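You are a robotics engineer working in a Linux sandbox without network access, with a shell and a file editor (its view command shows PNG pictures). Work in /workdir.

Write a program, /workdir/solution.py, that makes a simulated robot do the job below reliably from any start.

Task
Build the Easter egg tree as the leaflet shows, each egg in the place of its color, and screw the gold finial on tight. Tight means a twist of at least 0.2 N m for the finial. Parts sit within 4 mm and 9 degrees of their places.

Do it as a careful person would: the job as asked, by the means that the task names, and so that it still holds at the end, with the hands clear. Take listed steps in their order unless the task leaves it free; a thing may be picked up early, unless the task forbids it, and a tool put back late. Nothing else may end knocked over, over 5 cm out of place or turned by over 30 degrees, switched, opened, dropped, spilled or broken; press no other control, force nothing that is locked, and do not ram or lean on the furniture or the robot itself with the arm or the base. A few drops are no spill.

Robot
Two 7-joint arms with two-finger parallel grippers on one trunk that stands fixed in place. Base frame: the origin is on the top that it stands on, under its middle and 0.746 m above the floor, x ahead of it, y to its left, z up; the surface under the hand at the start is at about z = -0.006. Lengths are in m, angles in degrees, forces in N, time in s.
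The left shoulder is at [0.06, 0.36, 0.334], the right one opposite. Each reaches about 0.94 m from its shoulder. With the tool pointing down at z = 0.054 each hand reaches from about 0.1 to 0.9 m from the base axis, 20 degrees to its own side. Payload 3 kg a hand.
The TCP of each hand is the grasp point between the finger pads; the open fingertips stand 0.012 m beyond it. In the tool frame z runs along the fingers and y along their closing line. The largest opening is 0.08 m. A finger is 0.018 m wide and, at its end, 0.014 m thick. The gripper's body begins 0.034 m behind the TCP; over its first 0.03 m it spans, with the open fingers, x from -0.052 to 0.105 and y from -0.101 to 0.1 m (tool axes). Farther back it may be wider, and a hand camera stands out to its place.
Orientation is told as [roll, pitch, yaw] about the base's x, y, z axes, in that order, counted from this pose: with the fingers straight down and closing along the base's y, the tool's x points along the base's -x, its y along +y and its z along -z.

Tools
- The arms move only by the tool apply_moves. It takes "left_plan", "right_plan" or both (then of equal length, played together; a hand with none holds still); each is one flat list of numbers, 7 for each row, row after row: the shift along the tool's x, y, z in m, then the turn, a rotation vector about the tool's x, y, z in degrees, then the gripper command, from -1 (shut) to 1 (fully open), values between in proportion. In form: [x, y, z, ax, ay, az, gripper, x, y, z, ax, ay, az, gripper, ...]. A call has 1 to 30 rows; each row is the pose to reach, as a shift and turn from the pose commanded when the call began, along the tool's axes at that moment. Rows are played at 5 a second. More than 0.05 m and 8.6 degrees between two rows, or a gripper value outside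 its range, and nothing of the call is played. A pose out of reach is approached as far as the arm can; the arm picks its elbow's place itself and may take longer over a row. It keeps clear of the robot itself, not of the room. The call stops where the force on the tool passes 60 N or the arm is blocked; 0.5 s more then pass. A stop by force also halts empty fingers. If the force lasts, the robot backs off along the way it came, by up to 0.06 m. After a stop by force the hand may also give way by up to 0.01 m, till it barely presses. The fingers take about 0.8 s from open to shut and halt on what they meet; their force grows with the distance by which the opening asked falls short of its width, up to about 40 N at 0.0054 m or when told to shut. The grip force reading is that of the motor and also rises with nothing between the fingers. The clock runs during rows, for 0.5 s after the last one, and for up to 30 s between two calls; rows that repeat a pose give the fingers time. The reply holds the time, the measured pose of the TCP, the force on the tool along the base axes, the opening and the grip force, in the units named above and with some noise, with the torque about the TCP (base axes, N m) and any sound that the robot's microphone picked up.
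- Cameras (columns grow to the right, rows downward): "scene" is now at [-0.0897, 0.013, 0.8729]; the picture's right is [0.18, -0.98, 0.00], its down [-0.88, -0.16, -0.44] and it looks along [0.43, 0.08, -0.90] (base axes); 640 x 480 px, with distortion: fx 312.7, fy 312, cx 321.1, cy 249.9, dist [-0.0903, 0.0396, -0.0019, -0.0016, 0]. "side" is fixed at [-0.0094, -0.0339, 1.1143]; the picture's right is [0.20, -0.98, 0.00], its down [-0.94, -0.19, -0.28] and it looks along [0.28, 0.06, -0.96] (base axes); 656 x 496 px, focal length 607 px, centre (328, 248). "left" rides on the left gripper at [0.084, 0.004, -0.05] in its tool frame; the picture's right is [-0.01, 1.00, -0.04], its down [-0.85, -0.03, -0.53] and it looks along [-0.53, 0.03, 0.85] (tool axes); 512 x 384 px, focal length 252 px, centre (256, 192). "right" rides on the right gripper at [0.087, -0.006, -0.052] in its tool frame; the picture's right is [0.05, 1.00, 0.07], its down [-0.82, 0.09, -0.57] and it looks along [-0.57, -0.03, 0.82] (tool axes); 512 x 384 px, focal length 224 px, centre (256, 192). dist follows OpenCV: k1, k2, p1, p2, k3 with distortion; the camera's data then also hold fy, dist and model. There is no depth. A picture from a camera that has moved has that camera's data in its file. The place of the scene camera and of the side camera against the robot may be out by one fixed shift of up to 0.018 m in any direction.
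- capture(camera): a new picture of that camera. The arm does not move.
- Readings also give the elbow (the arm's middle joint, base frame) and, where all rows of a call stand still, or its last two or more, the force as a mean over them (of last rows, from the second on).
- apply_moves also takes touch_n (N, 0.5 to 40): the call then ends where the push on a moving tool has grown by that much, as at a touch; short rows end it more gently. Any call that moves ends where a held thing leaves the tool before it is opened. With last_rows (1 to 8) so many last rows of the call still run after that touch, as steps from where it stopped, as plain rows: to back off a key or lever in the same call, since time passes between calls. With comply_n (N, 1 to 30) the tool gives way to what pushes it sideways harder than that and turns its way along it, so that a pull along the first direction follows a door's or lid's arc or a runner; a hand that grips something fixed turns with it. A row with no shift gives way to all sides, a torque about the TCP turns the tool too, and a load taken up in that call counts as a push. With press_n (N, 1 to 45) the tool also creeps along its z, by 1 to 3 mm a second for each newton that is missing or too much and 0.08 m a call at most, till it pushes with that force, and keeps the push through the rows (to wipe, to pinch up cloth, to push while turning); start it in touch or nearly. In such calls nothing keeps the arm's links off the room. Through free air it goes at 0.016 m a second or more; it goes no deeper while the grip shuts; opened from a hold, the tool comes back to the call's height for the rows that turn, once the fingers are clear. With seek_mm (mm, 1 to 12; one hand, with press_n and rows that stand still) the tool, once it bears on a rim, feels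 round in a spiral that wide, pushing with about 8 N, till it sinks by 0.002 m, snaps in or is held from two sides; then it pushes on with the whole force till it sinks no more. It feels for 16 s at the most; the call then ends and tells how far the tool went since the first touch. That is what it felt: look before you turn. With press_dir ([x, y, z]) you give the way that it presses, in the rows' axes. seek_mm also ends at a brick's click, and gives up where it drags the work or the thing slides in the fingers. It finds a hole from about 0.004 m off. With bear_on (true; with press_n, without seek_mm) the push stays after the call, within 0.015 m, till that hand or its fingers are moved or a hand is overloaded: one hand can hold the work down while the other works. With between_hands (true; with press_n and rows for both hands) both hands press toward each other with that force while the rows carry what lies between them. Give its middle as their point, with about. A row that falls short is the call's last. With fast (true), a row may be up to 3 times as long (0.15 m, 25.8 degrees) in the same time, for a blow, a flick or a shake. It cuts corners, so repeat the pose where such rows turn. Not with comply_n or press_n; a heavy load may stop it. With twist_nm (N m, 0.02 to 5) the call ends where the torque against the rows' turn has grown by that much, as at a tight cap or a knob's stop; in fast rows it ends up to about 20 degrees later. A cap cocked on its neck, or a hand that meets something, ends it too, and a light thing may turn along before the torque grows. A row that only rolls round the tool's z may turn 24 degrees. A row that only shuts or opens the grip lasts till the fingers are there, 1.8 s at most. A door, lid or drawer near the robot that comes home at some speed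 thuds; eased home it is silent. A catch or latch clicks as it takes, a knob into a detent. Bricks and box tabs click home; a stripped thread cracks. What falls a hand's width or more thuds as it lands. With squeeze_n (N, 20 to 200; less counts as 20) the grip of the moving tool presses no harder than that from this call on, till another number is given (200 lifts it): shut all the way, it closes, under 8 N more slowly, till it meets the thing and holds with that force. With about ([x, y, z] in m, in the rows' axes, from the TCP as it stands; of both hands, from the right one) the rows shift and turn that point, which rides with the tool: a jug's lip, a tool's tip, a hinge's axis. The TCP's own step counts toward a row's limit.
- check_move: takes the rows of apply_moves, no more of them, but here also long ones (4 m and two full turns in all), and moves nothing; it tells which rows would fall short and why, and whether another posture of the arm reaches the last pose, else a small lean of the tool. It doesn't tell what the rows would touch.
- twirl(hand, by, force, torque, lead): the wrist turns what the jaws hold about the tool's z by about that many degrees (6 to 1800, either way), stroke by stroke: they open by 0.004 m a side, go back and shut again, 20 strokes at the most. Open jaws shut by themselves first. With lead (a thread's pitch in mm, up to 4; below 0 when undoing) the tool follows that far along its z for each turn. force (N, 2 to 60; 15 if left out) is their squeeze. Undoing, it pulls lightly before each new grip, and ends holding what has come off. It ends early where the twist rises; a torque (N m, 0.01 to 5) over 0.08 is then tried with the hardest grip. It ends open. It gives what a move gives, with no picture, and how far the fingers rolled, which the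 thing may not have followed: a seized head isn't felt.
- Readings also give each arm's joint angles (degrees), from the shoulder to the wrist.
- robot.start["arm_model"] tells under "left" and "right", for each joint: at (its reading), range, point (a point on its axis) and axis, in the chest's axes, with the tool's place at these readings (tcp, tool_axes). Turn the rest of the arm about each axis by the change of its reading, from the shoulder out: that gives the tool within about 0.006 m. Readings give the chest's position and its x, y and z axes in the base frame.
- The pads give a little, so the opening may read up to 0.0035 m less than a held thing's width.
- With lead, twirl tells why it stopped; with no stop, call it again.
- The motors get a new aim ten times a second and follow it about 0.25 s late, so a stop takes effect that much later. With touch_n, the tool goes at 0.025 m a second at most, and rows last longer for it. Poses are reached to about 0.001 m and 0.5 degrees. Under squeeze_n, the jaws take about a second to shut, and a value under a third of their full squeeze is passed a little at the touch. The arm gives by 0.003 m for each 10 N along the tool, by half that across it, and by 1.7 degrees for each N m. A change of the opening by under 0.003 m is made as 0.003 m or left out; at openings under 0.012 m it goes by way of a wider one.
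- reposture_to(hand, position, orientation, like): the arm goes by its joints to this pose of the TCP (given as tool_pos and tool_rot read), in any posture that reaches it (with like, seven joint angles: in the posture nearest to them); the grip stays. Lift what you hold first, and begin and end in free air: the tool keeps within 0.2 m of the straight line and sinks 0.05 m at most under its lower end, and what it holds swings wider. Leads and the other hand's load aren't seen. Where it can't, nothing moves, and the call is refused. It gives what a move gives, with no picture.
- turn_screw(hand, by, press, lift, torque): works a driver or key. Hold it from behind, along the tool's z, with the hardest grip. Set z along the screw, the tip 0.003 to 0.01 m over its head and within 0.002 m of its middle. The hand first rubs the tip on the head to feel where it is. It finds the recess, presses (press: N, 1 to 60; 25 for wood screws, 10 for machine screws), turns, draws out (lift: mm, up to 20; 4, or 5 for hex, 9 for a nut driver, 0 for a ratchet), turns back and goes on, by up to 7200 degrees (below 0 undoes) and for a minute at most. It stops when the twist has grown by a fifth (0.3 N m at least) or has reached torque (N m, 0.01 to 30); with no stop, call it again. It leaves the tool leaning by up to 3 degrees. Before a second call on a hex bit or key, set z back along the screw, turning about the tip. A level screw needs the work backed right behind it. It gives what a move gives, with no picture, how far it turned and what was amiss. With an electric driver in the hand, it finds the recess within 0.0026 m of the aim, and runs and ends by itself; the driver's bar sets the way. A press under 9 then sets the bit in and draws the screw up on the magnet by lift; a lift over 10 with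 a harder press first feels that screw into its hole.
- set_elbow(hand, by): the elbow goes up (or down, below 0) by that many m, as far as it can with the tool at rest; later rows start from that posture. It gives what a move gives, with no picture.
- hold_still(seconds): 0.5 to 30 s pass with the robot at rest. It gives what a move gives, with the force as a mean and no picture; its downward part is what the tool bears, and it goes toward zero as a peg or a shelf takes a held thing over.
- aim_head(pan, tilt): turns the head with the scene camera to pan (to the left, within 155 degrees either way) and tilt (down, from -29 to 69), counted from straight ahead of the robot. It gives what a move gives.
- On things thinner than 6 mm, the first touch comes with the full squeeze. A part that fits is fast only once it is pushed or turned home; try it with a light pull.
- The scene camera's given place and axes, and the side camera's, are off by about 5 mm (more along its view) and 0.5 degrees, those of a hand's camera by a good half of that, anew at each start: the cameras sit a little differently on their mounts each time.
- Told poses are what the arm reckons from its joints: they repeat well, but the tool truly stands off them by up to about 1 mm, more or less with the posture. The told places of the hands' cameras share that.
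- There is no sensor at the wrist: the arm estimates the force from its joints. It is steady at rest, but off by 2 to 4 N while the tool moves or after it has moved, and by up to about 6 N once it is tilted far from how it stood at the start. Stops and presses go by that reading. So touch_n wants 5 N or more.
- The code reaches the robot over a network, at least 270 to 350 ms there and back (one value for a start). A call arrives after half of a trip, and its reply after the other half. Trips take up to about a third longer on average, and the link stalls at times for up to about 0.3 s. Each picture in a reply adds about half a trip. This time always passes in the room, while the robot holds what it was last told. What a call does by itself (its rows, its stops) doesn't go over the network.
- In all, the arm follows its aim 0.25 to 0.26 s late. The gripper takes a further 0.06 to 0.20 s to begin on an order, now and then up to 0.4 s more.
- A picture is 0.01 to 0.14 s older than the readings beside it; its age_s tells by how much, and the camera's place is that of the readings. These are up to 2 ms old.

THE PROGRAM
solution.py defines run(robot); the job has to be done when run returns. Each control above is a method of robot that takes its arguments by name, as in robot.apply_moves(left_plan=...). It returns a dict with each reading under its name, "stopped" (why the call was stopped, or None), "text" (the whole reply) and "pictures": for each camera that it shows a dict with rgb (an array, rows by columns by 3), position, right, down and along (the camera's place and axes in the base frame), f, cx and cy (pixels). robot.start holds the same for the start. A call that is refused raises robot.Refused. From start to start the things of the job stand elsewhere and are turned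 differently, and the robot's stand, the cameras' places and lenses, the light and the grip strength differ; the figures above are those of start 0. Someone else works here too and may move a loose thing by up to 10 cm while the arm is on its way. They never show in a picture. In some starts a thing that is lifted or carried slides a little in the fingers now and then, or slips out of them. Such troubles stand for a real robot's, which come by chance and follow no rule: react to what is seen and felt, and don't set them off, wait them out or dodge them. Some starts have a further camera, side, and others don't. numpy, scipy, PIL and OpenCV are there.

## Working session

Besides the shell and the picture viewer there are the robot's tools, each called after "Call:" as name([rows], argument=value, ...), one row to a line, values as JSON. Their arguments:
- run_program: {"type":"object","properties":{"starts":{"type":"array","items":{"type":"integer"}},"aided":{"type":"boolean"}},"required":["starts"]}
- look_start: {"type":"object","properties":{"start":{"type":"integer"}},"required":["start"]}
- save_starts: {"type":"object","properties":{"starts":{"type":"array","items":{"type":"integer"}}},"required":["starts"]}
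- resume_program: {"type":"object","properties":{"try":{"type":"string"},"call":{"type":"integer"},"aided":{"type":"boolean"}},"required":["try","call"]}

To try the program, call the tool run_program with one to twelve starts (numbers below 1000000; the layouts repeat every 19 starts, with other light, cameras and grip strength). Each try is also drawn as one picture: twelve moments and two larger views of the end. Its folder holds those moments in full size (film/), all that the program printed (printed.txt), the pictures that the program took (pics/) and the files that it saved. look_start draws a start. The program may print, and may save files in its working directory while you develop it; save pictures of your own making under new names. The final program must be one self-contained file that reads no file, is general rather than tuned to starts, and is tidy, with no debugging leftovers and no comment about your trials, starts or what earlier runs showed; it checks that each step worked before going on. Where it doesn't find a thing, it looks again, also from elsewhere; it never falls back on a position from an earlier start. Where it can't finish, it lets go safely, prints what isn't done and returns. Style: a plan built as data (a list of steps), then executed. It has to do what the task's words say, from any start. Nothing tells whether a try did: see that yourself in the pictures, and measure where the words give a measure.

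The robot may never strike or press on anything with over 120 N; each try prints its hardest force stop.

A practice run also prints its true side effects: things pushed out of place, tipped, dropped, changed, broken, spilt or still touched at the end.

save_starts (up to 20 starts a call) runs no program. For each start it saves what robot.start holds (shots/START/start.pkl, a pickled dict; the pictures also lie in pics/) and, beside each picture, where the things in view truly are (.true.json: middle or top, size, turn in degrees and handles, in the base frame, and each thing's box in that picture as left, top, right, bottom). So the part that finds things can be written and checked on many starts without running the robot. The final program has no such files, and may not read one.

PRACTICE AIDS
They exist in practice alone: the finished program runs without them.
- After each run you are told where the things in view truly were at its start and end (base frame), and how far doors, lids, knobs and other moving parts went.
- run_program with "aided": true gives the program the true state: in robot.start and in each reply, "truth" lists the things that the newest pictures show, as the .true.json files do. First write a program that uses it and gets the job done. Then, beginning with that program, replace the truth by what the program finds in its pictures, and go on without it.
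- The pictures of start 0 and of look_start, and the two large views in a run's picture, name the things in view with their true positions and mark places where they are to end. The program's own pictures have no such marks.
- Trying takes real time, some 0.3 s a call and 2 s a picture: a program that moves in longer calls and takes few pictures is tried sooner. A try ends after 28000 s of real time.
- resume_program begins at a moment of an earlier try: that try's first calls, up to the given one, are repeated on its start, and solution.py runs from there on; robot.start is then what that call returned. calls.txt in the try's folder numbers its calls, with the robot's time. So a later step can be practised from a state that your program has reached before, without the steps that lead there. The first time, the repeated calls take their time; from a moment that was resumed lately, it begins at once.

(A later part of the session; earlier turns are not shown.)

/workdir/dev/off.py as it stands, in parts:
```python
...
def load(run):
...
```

```bash
cd /workdir && cat src/p2_picture.py src/p3_shapes.py
```

```text
# ---------------------------------------------------------------- pictures

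class Picture:
    """A picture as from a pinhole camera, with that camera's place."""

    def __init__(self, data, pose, name):
        self.pose, self.name, self.f = pose, name, data["f"]
        self.centre = np.array([data["cx"], data["cy"]]) - 0.5
        self.rgb = np.asarray(data["rgb"], np.float32)
        if np.any(data.get("dist", 0)):
            lens, pinhole = (np.array([[self.f, 0, self.centre[0]], [0, fy, self.centre[1]], [0, 0, 1]])
                             for fy in (data["fy"], self.f))
            self.rgb = cv2.undistort(self.rgb, lens, np.array(data["dist"]), None, pinhole)
        self.white = np.full(3, 255.0)
        self.open = np.zeros(self.rgb.shape[:2], np.uint8)
        self.open[3:-3, 3:-3] = 1

    def project(self, points):
        local = self.pose.local(points)
        return self.centre + self.f * local[..., :2] / np.maximum(local[..., 2:], 1e-4)

    def cover(self, corners):
        """Marks what lies behind a convex body as not seen."""
        hull = cv2.convexHull(np.clip(self.project(corners), -9999, 9999).round().astype(np.int32))
        cv2.fillConvexPoly(self.open, hull, 0)
        cv2.polylines(self.open, [hull], True, 0, 5)

    def sample(self, uv):
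        return resample(self.rgb, uv, cv2.INTER_LINEAR, cv2.BORDER_REPLICATE)

    def sees(self, uv):
        return resample(self.open, uv, cv2.INTER_NEAREST, cv2.BORDER_CONSTANT) > 0


def resample(image, uv, kind, border):
    shape = uv.shape[:-1] + image.shape[2:]
    if not uv.size:
        return np.zeros(shape, image.dtype)
    grid = np.clip(uv, -9999, 9999).astype(np.float32).reshape(-1, uv.shape[-2] if uv.ndim > 1 else 1, 2)
    return cv2.remap(image, grid, None, kind, borderMode=border).reshape(shape)


def lattice(pose, low, high, cell):
    """Points in a pose's x-y plane; the first index runs along x."""
    x, y = np.meshgrid(np.arange(low[0], high[0], cell), np.arange(low[1], high[1], cell), indexing="ij")
    return pose(np.stack([x, y, np.zeros_like(x)], -1))


def blend(pictures, points):
    """The median colour of each point over the pictures, white being 1, and how many of them see it."""
    layers = []
    for picture in pictures:
        uv = picture.project(points)
        layers.append(np.where(picture.sees(uv)[..., None], picture.sample(uv) / picture.white, 9).astype(np.float32))
    layers = np.sort(layers, axis=0)
    count = (layers[..., :1] < 9).sum(0, keepdims=True)
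    middle = sum(np.take_along_axis(layers, np.maximum(k, 0) // 2, 0)[0] for k in (count - 1, count)) / 2
    return middle * (count[0] > 0), count[0, ..., 0]


def locate_mat(picture, size):
    """The place of the blue mat in a picture from far above, and its contrast against the table."""
    cell, band, best = 4 * MM, 8, (-1, None)
    for yaw in np.arange(-30, 30.1, 1.0):
        points = lattice(Pose(turn(EZ, yaw)), (0, -0.8), (0.85, 0.8), cell)
        red, _, blue = np.moveaxis(picture.sample(picture.project(points)), -1, 0)
        blueness = np.clip((blue - red) / (blue + red + 20), -0.15, 0.15)
        for scale in (0.94, 0.97, 1.0, 1.03, 1.06):
            inner = np.round(size[::-1] * scale / cell / 2).astype(int) * 2 + 1
            sizes = [inner + extra for extra in (-2 * band, 0, 2 * band)]
            sums = [cv2.boxFilter(blueness, -1, tuple(s.tolist()), normalize=False) for s in sizes]
            areas = np.diff([s.prod() for s in sizes])
            contrast = (sums[1] - sums[0]) / areas[0] - (sums[2] - sums[1]) / areas[1]
            at = np.unravel_index(np.argmax(contrast), contrast.shape)
            if contrast[at] > best[0]:
                best = contrast[at], Pose(turn(EZ, yaw), points[at])
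    return best[::-1]


def track_print(pictures, sheet, size):
    """Finds the same printed details in several pictures of a sheet: (picture, detail, line of sight) rows."""
    points = lattice(sheet, (-size[0] / 2, 0), (size[0] / 2, size[1]), MM)
    sift, features = cv2.SIFT_create(900), []
    for picture in pictures:
        uv = picture.project(points)
        flat = picture.sample(uv).mean(-1)
        flat = np.clip(flat * 200 / (cv2.blur(flat, (61, 61)) + 1), 0, 255).astype(np.uint8)
        spots, looks = sift.detectAndCompute(flat, picture.sees(uv).astype(np.uint8))
        features.append((np.array([spot.pt for spot in spots]).reshape(-1, 2), looks))
    main = int(np.argmax([len(places) for places, _ in features]))
    rows = []
    for k, (places, looks) in enumerate(features):
        pairs = cv2.BFMatcher().knnMatch(looks, features[main][1], k=2) if len(places) > 20 else []
        pairs = np.array([(a.queryIdx, a.trainIdx) for a, b in pairs if a.distance < 0.8 * b.distance])
        if len(pairs) < 20:
            continue
        agree = cv2.findHomography(places[pairs[:, 0]], features[main][0][pairs[:, 1]], cv2.RANSAC, 1.2)[1].ravel() > 0
        if agree.sum() >= 20:
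            found = places[pairs[agree, 0], ::-1] * MM - [size[0] / 2, 0]
            sights = pictures[k].pose.local(sheet(np.c_[found, np.zeros(len(found))]))
            rows.append(np.c_[np.full(len(found), k), pairs[agree, 1], sights])
    return np.vstack([np.zeros((0, 5)), *rows])


def calibrate(pictures, sheet, size):
    """How the hand cameras truly sit, from pictures of a flat printed sheet.

    Gives each camera's correction, the doubt that is left in it, and the sheet's true plane."""
    rows = track_print(pictures, sheet, size)
    view, detail = rows[:, :2].astype(int).T
    count = np.bincount(detail)

    def unpack(x):
        return dict(zip(SIDES, x[:12].reshape(2, 6))), sheet.nudged([0, 0, *x[12:], 0])

    def scatter(x):
        corrections, plane = unpack(x)
        R, p = stacked([plane.inv @ picture.pose.nudged(corrections[picture.name]) for picture in pictures])
        sights = np.einsum("nij,nj->ni", R[view], rows[:, 2:])
        hits = p[view, :2] - sights[:, :2] * (p[view, 2:] / sights[:, 2:])
        misses = [(hit - np.bincount(detail, hit)[detail] / count[detail]) / hit.std() for hit in hits.T]
        return np.r_[np.concatenate(misses) / 0.004, x / np.repeat([0.006, 0.012, 0.006, 0.012, 0.2], 3)]

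    solved = least_squares(scatter, np.zeros(15), loss="soft_l1", x_scale=MM)
    doubts = np.sqrt(np.diag(np.linalg.inv(solved.jac.T @ solved.jac)))
    corrections, plane = unpack(solved.x)
    return corrections, {side: doubt[:3].max() for side, doubt in unpack(doubts)[0].items()}, plane


# ---------------------------------------------------------------- the kit's shapes

def circle(count, phase=0.0):
    angles = (np.arange(count) + phase) * 2 * np.pi / count
    return np.stack([np.cos(angles), np.sin(angles), np.zeros(count)], 1)


def lathe(profile, at=(0, 0, 0), count=48):
    """Points on a round body, from (radius, height) pairs."""
    return np.vstack([circle(count) * radius + height * EZ for radius, height in profile]) + at


def rounded(profile, count=30):
    profile = np.array(profile, float)
    run = np.r_[0, np.cumsum(length(np.diff(profile, axis=0)))]
    return CubicSpline(run, profile)(np.linspace(0, run[-1], count))


def ring_mark(radius, height, normal, sense, count=40):
    """A circular edge on a surface with this (outward, upward) normal: rows of point, direction and normal."""
    around = circle(count)
    return np.c_[around * radius + height * EZ, sense * np.cross(EZ, around), unit(around * normal[0] + normal[1] * EZ)]


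def square_mark(half, height, facing):
    """The rim of a square hole."""
    return np.array([[*(out * half + np.cross(EZ, out) * half * share + height * EZ), *(-facing * np.cross(EZ, out)), *(facing * EZ)]
                     for out in circle(4) for share in np.linspace(-0.6, 0.6, 4)])


def ball_ring(radius, height, size, count, at=(0, 0, 0)):
    return np.c_[circle(count) * radius + height * EZ + at, np.full(count, size)]


class Shape:
    """A rigid form: convex pieces in layers from back to front, edges on its surface, and balls that fill it."""

    def __init__(self, kind, layers, marks, balls, unit_length):
        self.kind = kind
        self.pieces = [(rank, piece * unit_length) for rank, layer in enumerate(layers) for piece in layer]
        self.marks = np.vstack([np.zeros((0, 9)), *marks]) * np.repeat([unit_length, 1, 1], 3)
        self.balls = np.vstack([NO_BALLS, *balls]) * unit_length
        self.skin = np.vstack([piece for _, piece in self.pieces])
        self.reach, self.radius, self.top = self.skin.max(0)
        self.foot = -self.skin[:, 2].min()

    def depth_below(self, R):
        """How far the shape reaches under its origin when it is turned like this."""
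        return -(self.skin @ R[2]).min()

    def edges(self, picture, pose, spacing=2.5):
        """The edges in view: points on the shape, their pixels, outward normals there, and which are outline."""
        seen = picture.pose.inv @ pose
        hulls = [(rank, Hull(piece, seen, picture)) for rank, piece in self.pieces]
        hulls = [(rank, hull) for rank, hull in hulls if len(hull.corners) > 2]
        groups = [(rank, hull, *hull.spread(spacing)) for rank, hull in hulls]
        points, along, normals = np.split(self.marks, 3, axis=1)
        facing = (unit(seen.inv.p - points) * normals).sum(1) > 0.25
        step = unit(picture.project(pose(points + 1e-4 * along)) - picture.project(pose(points)))
        groups.append((0.5, None, points[facing], step[facing, ::-1] * [-1, 1]))
        found = []
        for rank, own, points, normals in groups:
            uv = picture.project(pose(points))
            keep = picture.sees(uv)
            for other_rank, other in hulls:
                if other is not own and other_rank >= rank:
                    keep &= other.outside(uv) > 1.0
            found.append(np.c_[points, uv, normals, np.full(len(uv), own is not None)][keep])
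        found = np.vstack(found)
        return found[:, :3], found[:, 3:5], found[:, 5:7], found[:, 7] > 0


class Hull:
    """The outline of a convex piece in a picture."""

    def __init__(self, piece, seen, picture):
        local = seen(piece)
        ahead = local[:, 2] > 0.015
        uv = picture.centre + picture.f * local[ahead, :2] / local[ahead, 2:]
        order = cv2.convexHull(uv.astype(np.float32), returnPoints=False).ravel() if len(uv) > 2 else []
        self.points, self.depths, self.corners = piece[ahead][order], local[ahead, 2][order], uv[order]
        self.sides = np.roll(self.corners, -1, 0) - self.corners
        self.normals = unit(self.sides[:, ::-1] * [1, -1])

    def outside(self, uv):
        return (uv @ self.normals.T - (self.corners * self.normals).sum(1)).max(1)

    def spread(self, spacing):
        lengths = length(self.sides)
        run = np.cumsum(lengths)
        at = np.arange(spacing / 2, run[-1], max(spacing, run[-1] / 600))
        side = np.searchsorted(run, at)
        after = (side + 1) % len(run)
        rest = (run[side] - at) / lengths[side]
        weights = np.stack([rest / self.depths[side], (1 - rest) / self.depths[after]])[..., None]
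        return (weights[0] * self.points[side] + weights[1] * self.points[after]) / weights.sum(0), self.normals[side]


class Kit:
    """The parts' forms, drawn in mm, at the size that the kit is found to have."""

    MAT = (332, 820, 8)
    PEG_RADII = (126, 103.5, 76, 56)
    COLLAR, PITCH, STUD, BAR = 48, 38, 207, 10
    EGG = ((9.5, -16), (13.2, -10), (15.2, -4), (15.8, 1), (14.8, 9), (11.8, 17), (7, 24), (3, 27), (0, 27.6))
    BEAD = ((8.5, -14), (12.6, -8.5), (15, 0), (12.6, 8.5), (8.5, 14))
    FINIAL = ((9.5, -20), (13, -15), (14.8, -7), (15, 0), (14.6, 8), (12, 17), (7, 23), (3, 25.5), (0, 26))

    def __init__(self, scale):
        self.scale, self.mm = scale, scale * MM
        half = np.array(self.MAT) * (0.5, 0.5, 1)
        self.mat = Shape("mat", [[Box(-half, half * (1, 1, 0)).corners()]], [], [], self.mm)
        self.stand = self.draw_stand()
        self.branches = [self.draw_branch(radius) for radius in self.PEG_RADII]
        egg = rounded(self.EGG)
        stripes = [(middle + sense * 1.2, sense) for middle in (0, 8.5) for sense in (-1, 1)]
        stripes = [ring_mark(np.interp(z, *egg.T[::-1]), z, (1, z / 35), -sense) for z, sense in stripes]
        self.egg = Shape("egg", [[lathe(egg)]], stripes + [ring_mark(3.4, -16, (0, -1), 1, 12)],
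                         [[(0, 0, -1, 15.6), (0, 0, 6, 15), (0, 0, 16, 11.5)]], self.mm)
        self.bead = Shape("bead", [[lathe(rounded(self.BEAD))]], [ring_mark(6.7, 14 * up, (0, up), -up, 28) for up in (-1, 1)],
                          [[(0, 0, 0, 15.5)]], self.mm)
        self.finial = Shape("finial", [[lathe(rounded(self.FINIAL))]], [ring_mark(5, -20, (0, -1), 1, 14)],
                            [[(0, 0, -6, 15), (0, 0, 2, 15), (0, 0, 11, 14.5)]], self.mm)

    def draw_stand(self):
        section = np.array([out * 5.2 + np.cross(EZ, out) * aside for out in circle(4) for aside in (-4, 4)])
        post = [section + height * EZ for height in np.linspace(self.COLLAR, 192, 12)] + [0.8 * section + 197 * EZ]
        layers = [[lathe([(78, 0), (78, 14), (72, 20)], count=96)], [lathe([(17, 20), (17, self.COLLAR)])], [np.vstack(post)],
                  [lathe([(4, 197), (4, 205), (3, self.STUD)])]]
        balls = [ball_ring(radius, 10, 11, int(radius * 0.55)) for radius in (68, 53, 38, 23)]
        balls += [chain((0, 0, 20), (0, 0, 33), 18), chain((0, 0, 50), (0, 0, 201), 6.6)]
        return Shape("stand", layers, [], balls, self.mm)

    def draw_branch(self, radius):
        top, ends = self.BAR / 2, [(-radius, 0, 0), (radius, 0, 0)]
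        bar = np.array(list(itertools.product(np.linspace(-radius, radius, 25), (-9.2, 9.2), (-top, top))))
        discs = [lathe([(size, -top), (size, top)], at) for size, at in zip((14, 14, 15.7), [*ends, (0, 0, 0)])]
        pegs = [lathe([(3.1, top), (3.1, top + 8), (2.1, top + 10)], at, 24) for at in ends]
        balls = [chain((-radius, aside, 0), (radius, aside, 0), 6, 7) for aside in (-3.7, 3.7)]
        balls += [ball_ring(size, 0, 6, 9, at) for size, at in zip((8.6, 8.6, 10), [*ends, (0, 0, 0)])]
        balls += [chain(at + 7 * EZ, at + 12 * EZ, 3.4) for at in ends]
        return Shape("branch", [[bar, *discs], pegs], [square_mark(5.5, up * top, up) for up in (-1, 1)], balls, self.mm)
```

```bash
cd /workdir && cat src/p4_fit.py src/p5_bench.py src/p6_eyes.py
```

```text
# ---------------------------------------------------------------- fitting a shape to pictures

def tint(rgb):
    """A colour without its brightness: a point in a plane, with grey at the origin. White is 1 in rgb."""
    return rgb @ np.array([[1, 0], [-0.5, 0.866], [-0.5, -0.866]], np.float32) / (rgb.sum(-1, keepdims=True) + 0.08)


def likeness(tints, colour):
    return np.exp(-0.5 * ((tints - colour) ** 2).sum(-1) / (0.05 + 0.35 * length(colour)) ** 2)


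def hidden_by(balls, eye, points):
    """Which points lie behind any of the balls."""
    if not len(balls) or not len(points):
        return np.zeros(len(points), bool)
    offsets, radii = balls[:, :3] - eye, balls[:, 3]
    along = unit(points - eye) @ offsets.T
    crossed = (offsets ** 2).sum(1) - along ** 2 < radii ** 2
    return (crossed & (along > 0) & (along < length(points - eye)[:, None])).any(1)


class Traces:
    """The edges that the pictures show across a shape's expected edges, within so many pixels."""

    def __init__(self, shape, pose, pictures, reach, colour, hiders):
        steps, rows = np.arange(-np.ceil(reach) - 2, np.ceil(reach) + 2.1, 0.5), []
        for k, picture in enumerate(pictures):
            points, uv, normals, outline = shape.edges(picture, pose)
            clear = ~hidden_by(hiders, picture.pose.p, pose(points))
            points, uv, normals = points[clear], uv[clear], normals[clear]
            across = uv[:, None] + steps[:, None] * normals[:, None]
            colours = sum(picture.sample(across + aside * normals[:, None, ::-1] * [1, -1]) for aside in (-1, 0, 1))
            local = picture.pose.local(pose(points))
            planes = np.c_[normals, -(normals * local[:, :2]).sum(1) / local[:, 2]] @ picture.pose.R.T * picture.f / local[:, 2:]
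            rows.append((points, planes, colours / 3 / picture.white, np.full(len(uv), k), outline[clear]))
        self.points, self.planes, colours, self.view, self.outline = (np.concatenate(part) for part in zip(*rows))
        self.places = pose(self.points)
        slope = length(colours[:, 2:] - colours[:, :-2])
        before, here, after = slope[:, 2:-4], slope[:, 3:-3], slope[:, 4:-2]
        self.offsets = steps[4:-4] + np.clip(0.25 * (after - before) / np.maximum(2 * here - before - after, 1e-9), -0.25, 0.25)
        contrast = here / (0.15 + colours[:, 4:-4].mean(-1))
        self.merits = contrast ** 2 / (contrast ** 2 + 0.1 ** 2) * (here >= before) * (here > after)
        if colour is not None:
            alike = likeness(tint(colours), colour)
            self.merits *= (0.25 + 0.75 * alike[:, 1:-7]) * (1 - 0.5 * alike[:, 7:-1])

    def moved(self, places):
        """How many pixels each edge moves outward when its point goes to a new place."""
        return ((places - self.places) * self.planes).sum(1)

    def pulls(self, places, blur):
        """For each edge, how many pixels off the pictures have it, and how sure that is."""
        misses = self.offsets - self.moved(places)[:, None]
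        weights = self.merits ** 2 * np.exp(-0.5 * (misses / blur[:, None]) ** 2)
        total = weights.sum(1)
        return (weights * misses).sum(1) / (total + 1e-9), total / (total + 0.1)

    def agreement(self, places):
        misses = self.offsets - self.moved(places)[:, None]
        return (self.merits * np.exp(-0.5 * (misses / 0.7) ** 2)).max(1, initial=0)


@dataclass
class Fit:
    pose: Pose
    support: float = 0.0  # the share of the shape's edges that the pictures bear out
    by_view: np.ndarray = None
    count: int = 0
    stretch: float = 1.0


def leeway(shift, degrees, stretch=1e-6):
    """How far a shape may be off: in mm along the three axes, in degrees about them, and in size."""
    return np.r_[np.broadcast_to(shift, 3) * MM, np.radians(np.broadcast_to(degrees, 3)), stretch]


def fit(shape, guess, pictures, spread, colour=None, hiders=NO_BALLS, pivot=None):
    """Moves a shape till its edges lie on those in the pictures; the spread is along and about the pivot's axes."""
    pivot = pivot or Pose(p=guess.p)
    change, pose, blur_share = np.zeros(7), guess, 1.0

    def effects(traces):
        levers = pose(traces.points) - pivot(change[:3])
        return np.c_[traces.planes @ pivot.R, np.cross(levers, traces.planes) @ pivot.R,
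                     (traces.points @ pose.R.T * traces.planes).sum(1)] * spread

    traces = Traces(shape, pose, pictures, 2, colour, hiders) if pictures else None
    for last in (False, False, False, True):
        if traces is None or len(traces.points) < 12:
            return Fit(guess, by_view=np.full(len(pictures), np.nan))
        widest = np.percentile(length(effects(traces)), 90) * blur_share
        traces = Traces(shape, pose, pictures, np.clip(2.2 * widest, 2, 30), colour, hiders)
        for _ in range(5):
            jacobian = effects(traces)
            blur = np.clip(length(jacobian) * blur_share, 0.5, 14)
            misses, sure = traces.pulls(pose(traces.points * (1 + change[6])), blur)
            weighted = jacobian.T * (sure / (4 * blur ** 2))
            change += spread * np.linalg.solve(weighted @ jacobian + np.eye(7), weighted @ misses - change / spread)
            pose = pivot.nudged(change) @ pivot.inv @ guess
            blur_share *= 0.6 if last else 0.84
    agreement = traces.agreement(pose(traces.points * (1 + change[6])))
    counts = np.bincount(traces.view, minlength=len(pictures))
    by_view = np.bincount(traces.view, agreement, len(pictures)) / np.where(counts < 10, np.nan, counts)
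    return Fit(pose, agreement.sum() / max(len(agreement), 12), by_view, len(agreement), 1 + change[6])


# ---------------------------------------------------------------- the bench

@dataclass(eq=False)
class Thing:
    shape: Shape
    pose: Pose
    colour: np.ndarray = None
    state: str = "loose"  # or "held", "built", "lost"
    views: list = field(default_factory=list)

    def balls(self):
        return placed(self.pose, self.shape.balls)


class Bench:
    """What is known of the work place. The furniture is kept clear of by its distance from the mat."""

    SHEET = np.array([0.42, 0.30])
    TABLE = np.array([(-0.44, -0.61), (0.395, 0.62)])

    def __init__(self, kit, mat):
        self.kit, self.mat = kit, mat
        self.sheet = mat @ Pose(turn(EY, -60) @ turn(EZ, -90), (0.187, 0, -0.004))
        self.stand = Thing(kit.stand, mat @ Pose(p=35 * kit.mm * EX), state="built")
        self.things = []
        self.surveyed = False

    def furniture(self):
        half, mm, (_, right), (far, _) = np.array(Kit.MAT) * self.kit.mm * (0.5, 0.5, 1), self.kit.mm, *self.TABLE
        boxes = [Box(low, high, self.mat) for low, high in (
            ((-1, -1, -1), (1, 2, -half[2])), (-half, half * (1, 1, 0)), ((far, -1, 0), (1, 2, 2)), ((-1, -1, 0), (1, right, 2)),
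            ((far - 0.225, -1, 0.645), (1, 2, 2)), ((far - 0.095, -1, 0.545), (1, 2, 2)))]
        boxes += [Box((-0.13, side * 0.26, -0.03), (0.14, side * 0.46, 0)) for side in (-1, 1)]
        wide, high = self.SHEET * (0.5, 1)
        boxes.append(Box((-wide, 0, -0.12), (wide, high, 0), self.sheet))
        rim = [(-wide, 0, -0.003), (-wide, high, -0.003), (wide, high, -0.003), (wide, 0, -0.003)]
        balls = [placed(self.sheet, chain(a, b, 0.005, 0.01)) for a, b in zip(rim, rim[1:])]
        holders = [chain((-85, y, 6), (145, y, 6), 6, 7) for y in (205, 285)]
        holders += [(-115, y, 5, 6) for y in (-104, -35, 35, 104)]
        holders += [(x, y, 6, 4.5) for x in (23, 102) for y in (-182, -246, -310, -374)]
        return Obstacles(boxes, balls + [placed(self.mat, np.vstack(holders) * mm)])

    def present(self, without=()):
        return [thing for thing in [self.stand, *self.things] if thing.state in ("loose", "built") and thing not in without]

    def obstacles(self, without=()):
        found = self.furniture() + Obstacles(balls=[thing.balls() for thing in self.present(without)])
        if not self.surveyed:
            found += Obstacles([Box((-1, -1, -1), (1, 1, 0.06), self.mat)], [self.stand.balls() + (0, 0, 0, 0.015)])
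        return found

    def floor(self, points):
        """The height of the mat or the table under each point."""
        half = np.array(Kit.MAT) * self.kit.mm * (0.5, 0.5, 1)
        return self.mat.p[2] - half[2] * (np.abs(self.mat.local(points)[..., :2]) > half[:2]).any(-1)


# ---------------------------------------------------------------- looking

def cheapest(options, judge):
    """The best (cost, result) among (cost, details...) options; judge gives a further (cost, result) or None."""
    best = None
    for cost, *details in sorted(options, key=lambda option: option[0]):
        if best and cost + 0.6 >= best[0]:
            break
        verdict = judge(*details)
        if verdict and (best is None or cost + verdict[0] < best[0]):
            best = cost + verdict[0], verdict[1]
    return best


class Eyes:
    """Takes the pictures, and keeps the bench's record up to date from them."""

    SIGHT = unit((0, -0.17, 1))
    SHEET_VIEWS = ((0, 38, 0), (-35, 42, 0), (0, 50, -65), (0, 70, 0), (35, 42, 0), (0, 50, 65))  # yaw, slope, roll

    def __init__(self, robot, arms):
        self.robot, self.arms = robot, arms
        self.bench = None

    def capture(self, arm):
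        data = self.robot.capture(camera=arm.side)["pictures"][arm.side]
        tool = told_camera(data) @ arm.told_mount.inv
        picture = Picture(data, tool @ arm.mount, arm.side)
        for box in Hand.fingers(arm.width) + arm.hand.body[:1]:
            picture.cover(tool(box.corners()))
        return picture

    def aiming(self, arm, point, distance, yaw, slope, roll=0.0):
        """The tool's pose from which its camera has a point well in view."""
        sight = arm.mount.R @ self.SIGHT
        R = tool_axes(yaw, slope - np.degrees(np.arcsin(sight[2]))) @ turn(sight, roll)
        return Pose(R, point - R @ (arm.mount.p + distance * sight))

    def view_from(self, point, options):
        """Goes to the best of these (cost, arm, pose) vantages and takes a picture there, if there is one."""
        obstacles = self.bench.obstacles()

        def judge(arm, pose):
            if arm.hand_gaps(*stacked([pose]), obstacles, arm.width, arm.load).min() < 0.015:
                return None
            eye = pose(arm.mount.p)
            line = np.linspace(eye, point + 0.04 * unit(eye - point), 12)
            hidden = (obstacles + arm.robot_obstacles()).gap(line).min() < 0.008
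            found = arm.posture_for([pose], obstacles)
            return found and (found[0] + 3 * hidden, (arm, pose, found[1]))

        for _ in range(3):
            best = cheapest(options, judge)
            if best is None:
                return None
            arm, pose, q = best[1]
            try:
                arm.travel(q)
                return self.capture(arm)
            except Trouble as trouble:
                print("Looking from elsewhere:", trouble)
                options = [option for option in options if option[1] is not arm or option[2].angle_to(pose) > 25]
        return None

    def look_at(self, point, distance, slope=65, yaw=None, arms=None):
        """A picture of a point, about so far off and so steeply down, and along yaw if that is given."""
        options = []
        for arm in arms or self.arms:
            aside = 0.8 * max(0.0, -np.sign(arm.linkage.shoulder[1]) * point[1] / 0.2) + 0.3 * arm.parked
            for turned, steeper, farther in itertools.product(range(-180, 180, 20), (0, -15, 15, 30), (0, 0.06, 0.14)):
                cost = aside + abs(steeper) / 25 + farther * 12 + (abs(turned) / 400 if yaw is None else abs(turned) / 20)
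                options.append((cost, arm, self.aiming(arm, point, distance + farther, (yaw or 0) + turned, slope + steeper)))
        return self.view_from(point, options)

    def find_mat(self):
        kit = Kit(0.96)
        for pan, tilt in (None, None), (0, 62), (15, 55), (-15, 55):
            if pan is not None:
                self.robot.aim_head(pan=pan, tilt=tilt)
            data = self.robot.capture(camera="scene")["pictures"]["scene"]
            mat, contrast = locate_mat(Picture(data, told_camera(data), "scene"), np.array(Kit.MAT[:2]) * kit.mm)
            if contrast > 0.05:
                self.bench = Bench(kit, mat)
                for arm in self.arms:
                    arm.surroundings = self.bench.obstacles
                return
        raise Trouble("the mat is not in sight")

    def sheet_pictures(self):
        sheet, pictures = self.bench.sheet, []
        point = sheet((0, 0.16, 0))
        for arm in self.arms:
            for yaw, slope, roll in self.SHEET_VIEWS:
                options = [(4 * (1 - share) + steeper / 20, arm,
                            self.aiming(arm, point, 0.29, heading(-sheet.z) + share * yaw, slope + steeper, share * roll))
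                           for share in (1, 0.8, 0.6) for steeper in (0, 8, 16)]
                pictures.append(self.view_from(point, options))
        return [picture for picture in pictures if picture]
```

```bash
cd /workdir && cat dev/spy.py dev/collect.py dev/off.py
```

```text
import pickle,time
LOGF=open('log.txt','w',buffering=1)
def log(*a): print(*a,file=LOGF)
class Spy:
    def __init__(s,r): s.r=r; s.start=r.start; s.Refused=r.Refused; s.truth=r.start.get('truth') or []; s.n=0; s.shots=[]; s.last=r.start; s.tag=''; s.wall=0
    def __getattr__(s,name):
        def f(**k):
            t0=time.time()
            try: r=getattr(s.r,name)(**k)
            except s.Refused as e: log('REFUSED',name,e,{a:(np.round(b,3).tolist() if not isinstance(b,str) else b) for a,b in k.items()}); raise
            s.wall+=time.time()-t0; s.n+=1
            if r.get('truth'): s.truth=r['truth']
            side=k.get('hand') or ('left' if 'left_plan' in k else 'right')
            if name=='capture':
                c=k['camera']; s.shots.append(dict(tag=s.tag,n=s.n,cam=c,data=r['pictures'][c],width=s.last.get(c+'_grip_width'),truth=r.get('truth'))); log(s.n,'capture',c,'#%d'%(len(s.shots)-1))
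            elif 't' in r:
                s.last=r
                log(s.n,r['t'],name[:5],side[0],r[side+'_tool_pos'],r[side+'_tool_rot'],'F',r[side+'_contact_force'],'w',r[side+'_grip_width'],np.round(r[side+'_joint angles']).astype(int).tolist() if name[0]=='r' else '',[l[:150].replace("the force on the tool changed by as much as was asked; the commanded pose now lies on the row's line, as far along as th",'touch') for l in r['text'].split('\n') if not l.startswith(('left_','right_','chest','head','t:','left joints','right joints','stops so'))] or '')
            else: log(s.n,name,r['text'][:200])
            return r
        return f
def run(robot):
    robot=Spy(robot); t0=time.time()
    arms=[Arm(robot,s) for s in SIDES]; arms[0].other,arms[1].other=arms[::-1]
    E=Eyes(robot,arms); E.find_mat(); B=E.bench
    try:
        robot.tag='cal'; pics=E.sheet_pictures(); t=time.time()
        fix,doubt,plane=calibrate(pics,B.sheet,B.SHEET); print(len(pics),{k:np.r_[v[:3]*1000,np.degrees(v[3:])].round(2).tolist() for k,v in fix.items()},doubt,time.time()-t)
        for a in arms: a.mount=a.told_mount.nudged(fix[a.side])
        robot.tag='survey'
        for x,y in ((0.12,-0.4),(-0.14,-0.36),(0.1,-0.2),(-0.2,-0.14),(-0.2,0.1),(-0.1,0.32),(0.08,0.32),(0.1,0.14)): E.look_at(B.mat((x,y,0)),0.3,68)
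        robot.tag='post'
        for yaw in (-70,-20,20,70): E.look_at(B.stand.pose((0,0,0.16)),0.16,45,heading(B.mat.x)+yaw,[arms[yaw>0]])
        robot.tag='close'
        T=robot.start['truth']; pick=[t for t in T if t['tilt']>20][:2]+[t for t in T if 'bead' in t['name']][1:3]+[t for t in T if 'egg' in t['name'] and t['tilt']<5][1:3]
        for t in sorted(pick,key=lambda t:t['centre'][1]): E.look_at(np.array(t['centre']),0.16,50)
    finally:
        pickle.dump(dict(start=robot.start,shots=robot.shots),open('shots.pkl','wb')); print('wall',time.time()-t0,'robot',robot.wall,robot.n)
import pickle,time,glob,sys
for f in sorted(glob.glob('/workdir/src/p*.py')): exec(compile(open(f).read(),f,'exec'))
from dev.util import save
np.set_printoptions(suppress=True,linewidth=200,precision=3)
class Rb: pass
def load(run):
    D=pickle.load(open(glob.glob(f'/workdir/runs/{run:03d}_*/shots.pkl')[0],'rb')); rb=Rb(); rb.start=D['start']
    arms=[Arm(rb,s) for s in SIDES]; arms[0].other,arms[1].other=arms[::-1]; E=Eyes(rb,arms)
    def shot(s):
        rb.capture=lambda camera:{'pictures':{camera:s['data']}}
        if s['cam']=='scene': return E.find_mat()
        a=arms[SIDES.index(s['cam'])]; a.width=s['width']; p=E.capture(a); p.tag=s['tag']; p.truth=s['truth']; return p
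    shot(D['shots'][0])
    return E,D,shot
def show6(fix): return {k:np.r_[v[:3]*1000,np.degrees(v[3:])].round(2).tolist() for k,v in fix.items()}
def whites(P,sheet):
    out={}
    g=lattice(sheet,(-0.19,0.02),(0.19,0.28),0.006)
    for s in SIDES:
        c=np.vstack([p.sample(p.project(g))[p.sees(p.project(g))] for p in P if p.name==s]); c=c[(c.max(1)<245)&(c.min(1)>60)]
        out[s]=255*np.median(c/c.mean(1,keepdims=True),axis=0)
    return out
def ready(run):
    E,D,shot=load(run); P=[shot(s) for s in D['shots'][1:]]; B=E.bench
    fix,d,pl=calibrate([p for p in P if p.tag!='close'],B.sheet,B.SHEET); B.sheet=pl; W=whites(P,pl)
    for a in E.arms: a.mount=a.told_mount.nudged(fix[a.side])
    P=[shot(s) for s in D['shots'][1:]]
    for p in P: p.white=W[p.name]
    return E,D,P
def crop(p,shape,pose,size=300,stretch=1,at=None,half=None,hiders=NO_BALLS):
    pts,uv,n,o=shape.edges(p,pose,4); k=~hidden_by(hiders,p.pose.p,pose(pts)); pts,n,o=pts[k],n[k],o[k]; uv=p.project(pose(pts*stretch))
    if len(uv)<3: return np.zeros((size,size,3),np.uint8)
    c=(uv.min(0)+uv.max(0))/2 if at is None else p.project(pose(at)); h=half or np.ptp(uv,axis=0).max()*0.58+3; k=size/2/h
    M=np.array([[-k,0,size/2+k*c[0]],[0,-k,size/2+k*c[1]]]); im=np.clip(cv2.warpAffine(p.rgb,M,(size,size),flags=cv2.INTER_CUBIC),0,255).astype(np.uint8)
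    for u,nn,oo in zip(uv@M[:,:2].T+M[:,2],n,o): cv2.circle(im,tuple((u*8).astype(int).tolist()),8,(255,0,0) if oo else (0,255,0),-1,cv2.LINE_AA,3)
    return im
def grid(ims,cols,out='view/a.png'):
    ims=list(ims); ims+=[ims[0]*0]*(-len(ims)%cols); save('/workdir/'+out,np.vstack([np.hstack(ims[k:k+cols]) for k in range(0,len(ims),cols)]))
def seeing(P,pt,n=4):
    ok=[p for p in P if p.sees(p.project(np.array([pt])))[0]]; return sorted(ok,key=lambda p:length(p.pose.p-pt))[:n]
def old():
    import dev.cal0 as c
    out=[]
    for p,l in zip(c.pics,c.LOG):
        q=Picture(l[2],Pose(p.pose.R,p.pose.p),p.side); q.tool=Pose(p.tool.R,p.tool.p); q.tag=l[0]; out.append(q)
    W=whites(out[:16],Pose(c.leaf.R,c.leaf.p))
    for q in out: q.white=W[q.name]
    return out
```

View /workdir/start0/pics/000_side.png

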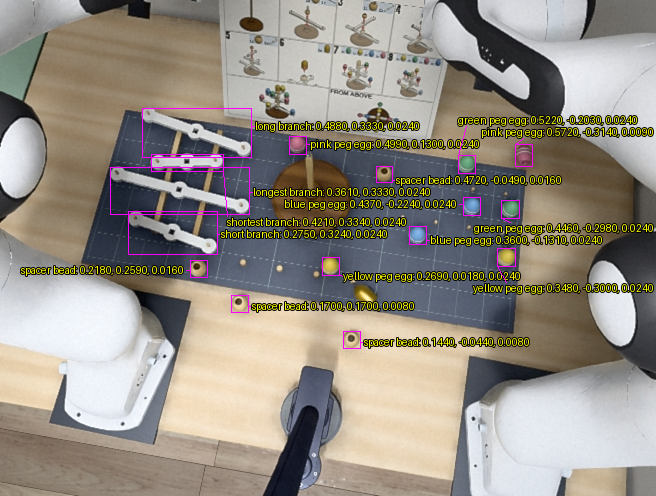

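```bash
cd /workdir && cat dev/dims.py dev/util.py dev/mont.py; ls runs runs/017_start0 shots shots/1 shots/1/pics; python - <<E
import json
for t in json.load(open('shots/1/pics/000_scene.true.json'))[:40] if isinstance(json.load(open('shots/1/pics/000_scene.true.json')),list) else json.load(open('shots/1/pics/000_scene.true.json')).items(): print(t)
E
```

```text
from dev.off import *
from scipy.spatial import cKDTree
from dev.util import loadpic
E,D,P=ready(17); O=old(); K=Kit(0.996)
def masked(q,w):
    a=E.arms[SIDES.index(q.name)]; q.pose=q.tool@a.mount
    for b in Hand.fingers(w)+a.hand.body[:1]: q.cover(q.tool(b.corners()))
    return q
for i,q in enumerate(O): masked(q,0.08 if i<24 or 38<=i<42 or i in (27,29) else 0.017 if i>42 else 0.03 if i in (25,26,28,30) else 0.045)
def extra(path,w):
    d=loadpic(path); s='left' if 'left' in path else 'right'; q=Picture(d,None,s); q.tool=told_camera(d)@E.arms[SIDES.index(s)].told_mount.inv; q.white=[p for p in P if p.name==s][0].white; return masked(q,w)
def refine(make,x0,sd,cases,rounds=(3,2,1.5,1,1,0.7)):
    """cases: [pose, pictures, spread6]"""
    x=np.array(x0,float); n=len(x); sd=np.broadcast_to(sd,n); y=np.zeros(n+6*len(cases))
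    def un(y): return make(x0+y[:n]*sd),[Pose(p=c[0].p).nudged(y[n+6*k:n+6*k+6]*c[2][:6])@Pose(c[0].R) for k,c in enumerate(cases)]
    for blur in rounds:
        sh,poses=un(y); M=[]
        for k,c in enumerate(cases):
            for p in c[1]:
                T=Traces(sh,poses[k],[p],2*blur+1,None,NO_BALLS); pts,uv,nn,o=sh.edges(p,poses[k])
                if len(uv)<5: continue
                m,s=T.pulls(T.places,np.full(len(uv),blur*0.8)); M.append((k,p,uv+nn*m[:,None],nn,s))
        def res(y):
            sh,poses=un(y); out=[]
            for k,p,t,nn,s in M:
                _,uv,n2,_=sh.edges(p,poses[k],1.0); j=cKDTree(np.c_[uv,n2*3]).query(np.c_[t,nn*3])[1]; out.append(((t-uv[j])*n2[j]).sum(1)*s/0.4)
            r=np.concatenate(out); return np.r_[np.sign(r)*np.sqrt(np.log1p(r*r)),y]
        def jac(y):
            r0=res(y); return np.stack([(res(y+0.05*e)-r0)/0.05 for e in np.eye(len(y))],1)
        y=least_squares(res,y,jac=jac,max_nfev=5).x
    sh,poses=un(y); print('rms',np.median(np.abs(res(y)))*0.4,(x0+y[:n]*sd).round(2).tolist())
    for q in poses: print('  ',q.p*1000,round(heading(q.x),2),round(angle_between(q.z,EZ),2))
    return sh,poses
A=P+O[:24]+O[38:42]
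import numpy as np, pickle, cv2
def ray(pic,u,v):
    if 'dist' in pic:
        K=np.array([[pic['f'],0,pic['cx']],[0,pic['fy'],pic['cy']],[0,0,1]])
        x,y=cv2.undistortPoints(np.array([[[u,v]]],float),K,np.array(pic['dist']))[0,0]
    else: x,y=(u-pic['cx'])/pic['f'],(v-pic['cy'])/pic['f']
    return np.array(pic['along'])+x*np.array(pic['right'])+y*np.array(pic['down'])
def onz(pic,u,v,z):
    d=ray(pic,u,v); p=np.array(pic['position']); return p+d*(z-p[2])/d[2]
def tri(obs):
    A=0;b=0
    for pic,u,v in obs:
        d=ray(pic,u,v); d/=np.linalg.norm(d); M=np.eye(3)-np.outer(d,d); A=A+M; b=b+M@np.array(pic['position'])
    return np.linalg.solve(A,b)
def proj(pic,P):
    d=np.asarray(P)-np.array(pic['position']); z=d@np.array(pic['along']); x=d@np.array(pic['right'])/z; y=d@np.array(pic['down'])/z
    if 'dist' in pic:
        k1,k2,p1,p2,k3=pic['dist']; r2=x*x+y*y; k=1+k1*r2+k2*r2**2+k3*r2**3
        x,y=x*k+2*p1*x*y+p2*(r2+2*x*x),y*k+p1*(r2+2*y*y)+2*p2*x*y
    return np.stack([pic['cx']+pic['f']*x,pic['cy']+pic.get('fy',pic['f'])*y],-1)
def loadpic(path):
    import json
    d=json.load(open(path[:-4]+'.json')); d={k:(np.array(v) if isinstance(v,list) else v) for k,v in d.items()}
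    d['rgb']=cv2.imread(path)[:,:,::-1].copy(); return d
def save(path,rgb,scale=1):
    if scale!=1: rgb=cv2.resize(rgb,None,fx=scale,fy=scale,interpolation=cv2.INTER_CUBIC)
    cv2.imwrite(path,np.ascontiguousarray(rgb[:,:,::-1]) if rgb.ndim==3 else rgb)
import sys
from PIL import Image, ImageDraw
def mont(files,out,cols=2,scale=1.5,rot=False):
    ims=[Image.open(f).convert('RGB') for f in files]
    w=int(max(i.width for i in ims)*scale); h=int(max(i.height for i in ims)*scale)
    W=Image.new('RGB',(w*cols,h*((len(ims)+cols-1)//cols)))
    for k,(i,f) in enumerate(zip(ims,files)):
        if rot: i=i.rotate(180)
        i=i.resize((int(i.width*scale),int(i.height*scale)),Image.LANCZOS)
        ImageDraw.Draw(i).text((3,3),f.split('/')[-1],fill=(255,0,0))
        W.paste(i,(w*(k%cols),h*(k//cols)))
    W.save(out)
if __name__=='__main__':
    mont(sys.argv[5:],sys.argv[1],int(sys.argv[2]),float(sys.argv[3]),int(sys.argv[4]))
runs:
002_start1
003_start0
004_start0
005_start0
006_start0
007_start0
008_start0
009_start0
010_start0
011_start0
012_start0
013_start0
014_start0
015_start0
016_start0
017_start0

runs/017_start0:
calls.txt
film
film.png
log.txt
pics
printed.txt
shots.pkl
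solution.py

shots:
0
1
2
3
4
5
6
7
8

shots/1:
pics
start.pkl

shots/1/pics:
000_left.json
000_left.png
000_left.true.json
000_right.json
000_right.png
000_right.true.json
000_scene.json
000_scene.png
000_scene.true.json
000_side.json
000_side.png
000_side.true.json
('time_s', 0.0)
('things', [{'name': 'longest branch', 'centre': [0.417, 0.273, 0.02], 'size': [0.259, 0.029, 0.019], 'yaw': 79.0, 'tilt': 0, 'foot_top_z': [0.01, 0.029], 'box': [192, 208, 260, 224]}, {'name': 'spacer bead', 'centre': [0.23, -0.021, 0.012], 'size': [0.028, 0.027, 0.026], 'yaw': -44.0, 'tilt': 0, 'foot_top_z': [-0.001, 0.025], 'box': [303, 257, 311, 266]}, {'name': 'pink peg egg', 'centre': [0.399, -0.274, 0.02], 'size': [0.029, 0.029, 0.041], 'yaw': 70.0, 'tilt': 0, 'foot_top_z': [-0.001, 0.04], 'box': [370, 211, 379, 221]}, {'name': 'blue peg egg', 'centre': [0.349, -0.149, 0.02], 'size': [0.029, 0.029, 0.041], 'yaw': -6.0, 'tilt': 0, 'foot_top_z': [-0.001, 0.04], 'box': [338, 224, 347, 234]}, {'name': 'long branch', 'centre': [0.536, 0.258, 0.02], 'size': [0.217, 0.029, 0.019], 'yaw': 84.0, 'tilt': 0, 'foot_top_z': [0.01, 0.029], 'box': [205, 184, 261, 194]}, {'name': 'spacer bead', 'centre': [0.277, 0.33, 0.012], 'size': [0.028, 0.027, 0.026], 'yaw': 0.0, 'tilt': 0, 'foot_top_z': [-0.001, 0.025], 'box': [201, 248, 209, 256]}, {'name': 'yellow peg egg', 'centre': [0.317, -0.196, 0.02], 'size': [0.029, 0.029, 0.041], 'yaw': 153.0, 'tilt': 0, 'foot_top_z': [-0.001, 0.04], 'box': [352, 232, 361, 242]}, {'name': 'green peg egg', 'centre': [0.569, -0.247, 0.006], 'size': [0.029, 0.029, 0.041], 'yaw': -118.0, 'tilt': 100, 'foot_top_z': [-0.015, 0.027], 'box': [355, 178, 366, 185]}, {'name': 'short branch', 'centre': [0.344, 0.281, 0.02], 'size': [0.166, 0.029, 0.019], 'yaw': 87.0, 'tilt': 0, 'foot_top_z':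 [0.01, 0.029], 'box': [198, 229, 244, 238]}, {'name': 'spacer bead', 'centre': [0.221, 0.176, 0.005], 'size': [0.028, 0.027, 0.026], 'yaw': 105.0, 'tilt': 0, 'foot_top_z': [-0.008, 0.018], 'box': [245, 262, 254, 271]}, {'name': 'blue peg egg', 'centre': [0.508, -0.384, 0.012], 'size': [0.029, 0.029, 0.041], 'yaw': -27.0, 'tilt': 0, 'foot_top_z': [-0.008, 0.033], 'box': [394, 187, 402, 197]}, {'name': 'pink peg egg', 'centre': [0.448, -0.362, 0.012], 'size': [0.029, 0.029, 0.041], 'yaw': -31.0, 'tilt': 0, 'foot_top_z': [-0.008, 0.033], 'box': [391, 201, 399, 210]}, {'name': 'shortest branch', 'centre': [0.471, 0.261, 0.02], 'size': [0.129, 0.029, 0.019], 'yaw': 82.0, 'tilt': 0, 'foot_top_z': [0.01, 0.029], 'box': [213, 199, 248, 208]}, {'name': 'spacer bead', 'centre': [0.485, -0.068, 0.012], 'size': [0.028, 0.027, 0.026], 'yaw': -145.0, 'tilt': 0, 'foot_top_z': [-0.001, 0.025], 'box': [314, 195, 321, 203]}, {'name': 'green peg egg', 'centre': [0.382, -0.21, 0.02], 'size': [0.029, 0.029, 0.041], 'yaw': 105.0, 'tilt': 0, 'foot_top_z': [-0.001, 0.04], 'box': [354, 216, 362, 225]}, {'name': 'yellow peg egg', 'centre': [0.272, 0.232, 0.02], 'size': [0.029, 0.029, 0.041], 'yaw': 168.0, 'tilt': 0, 'foot_top_z': [-0.001, 0.04], 'box': [229, 248, 238, 256]}])
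```

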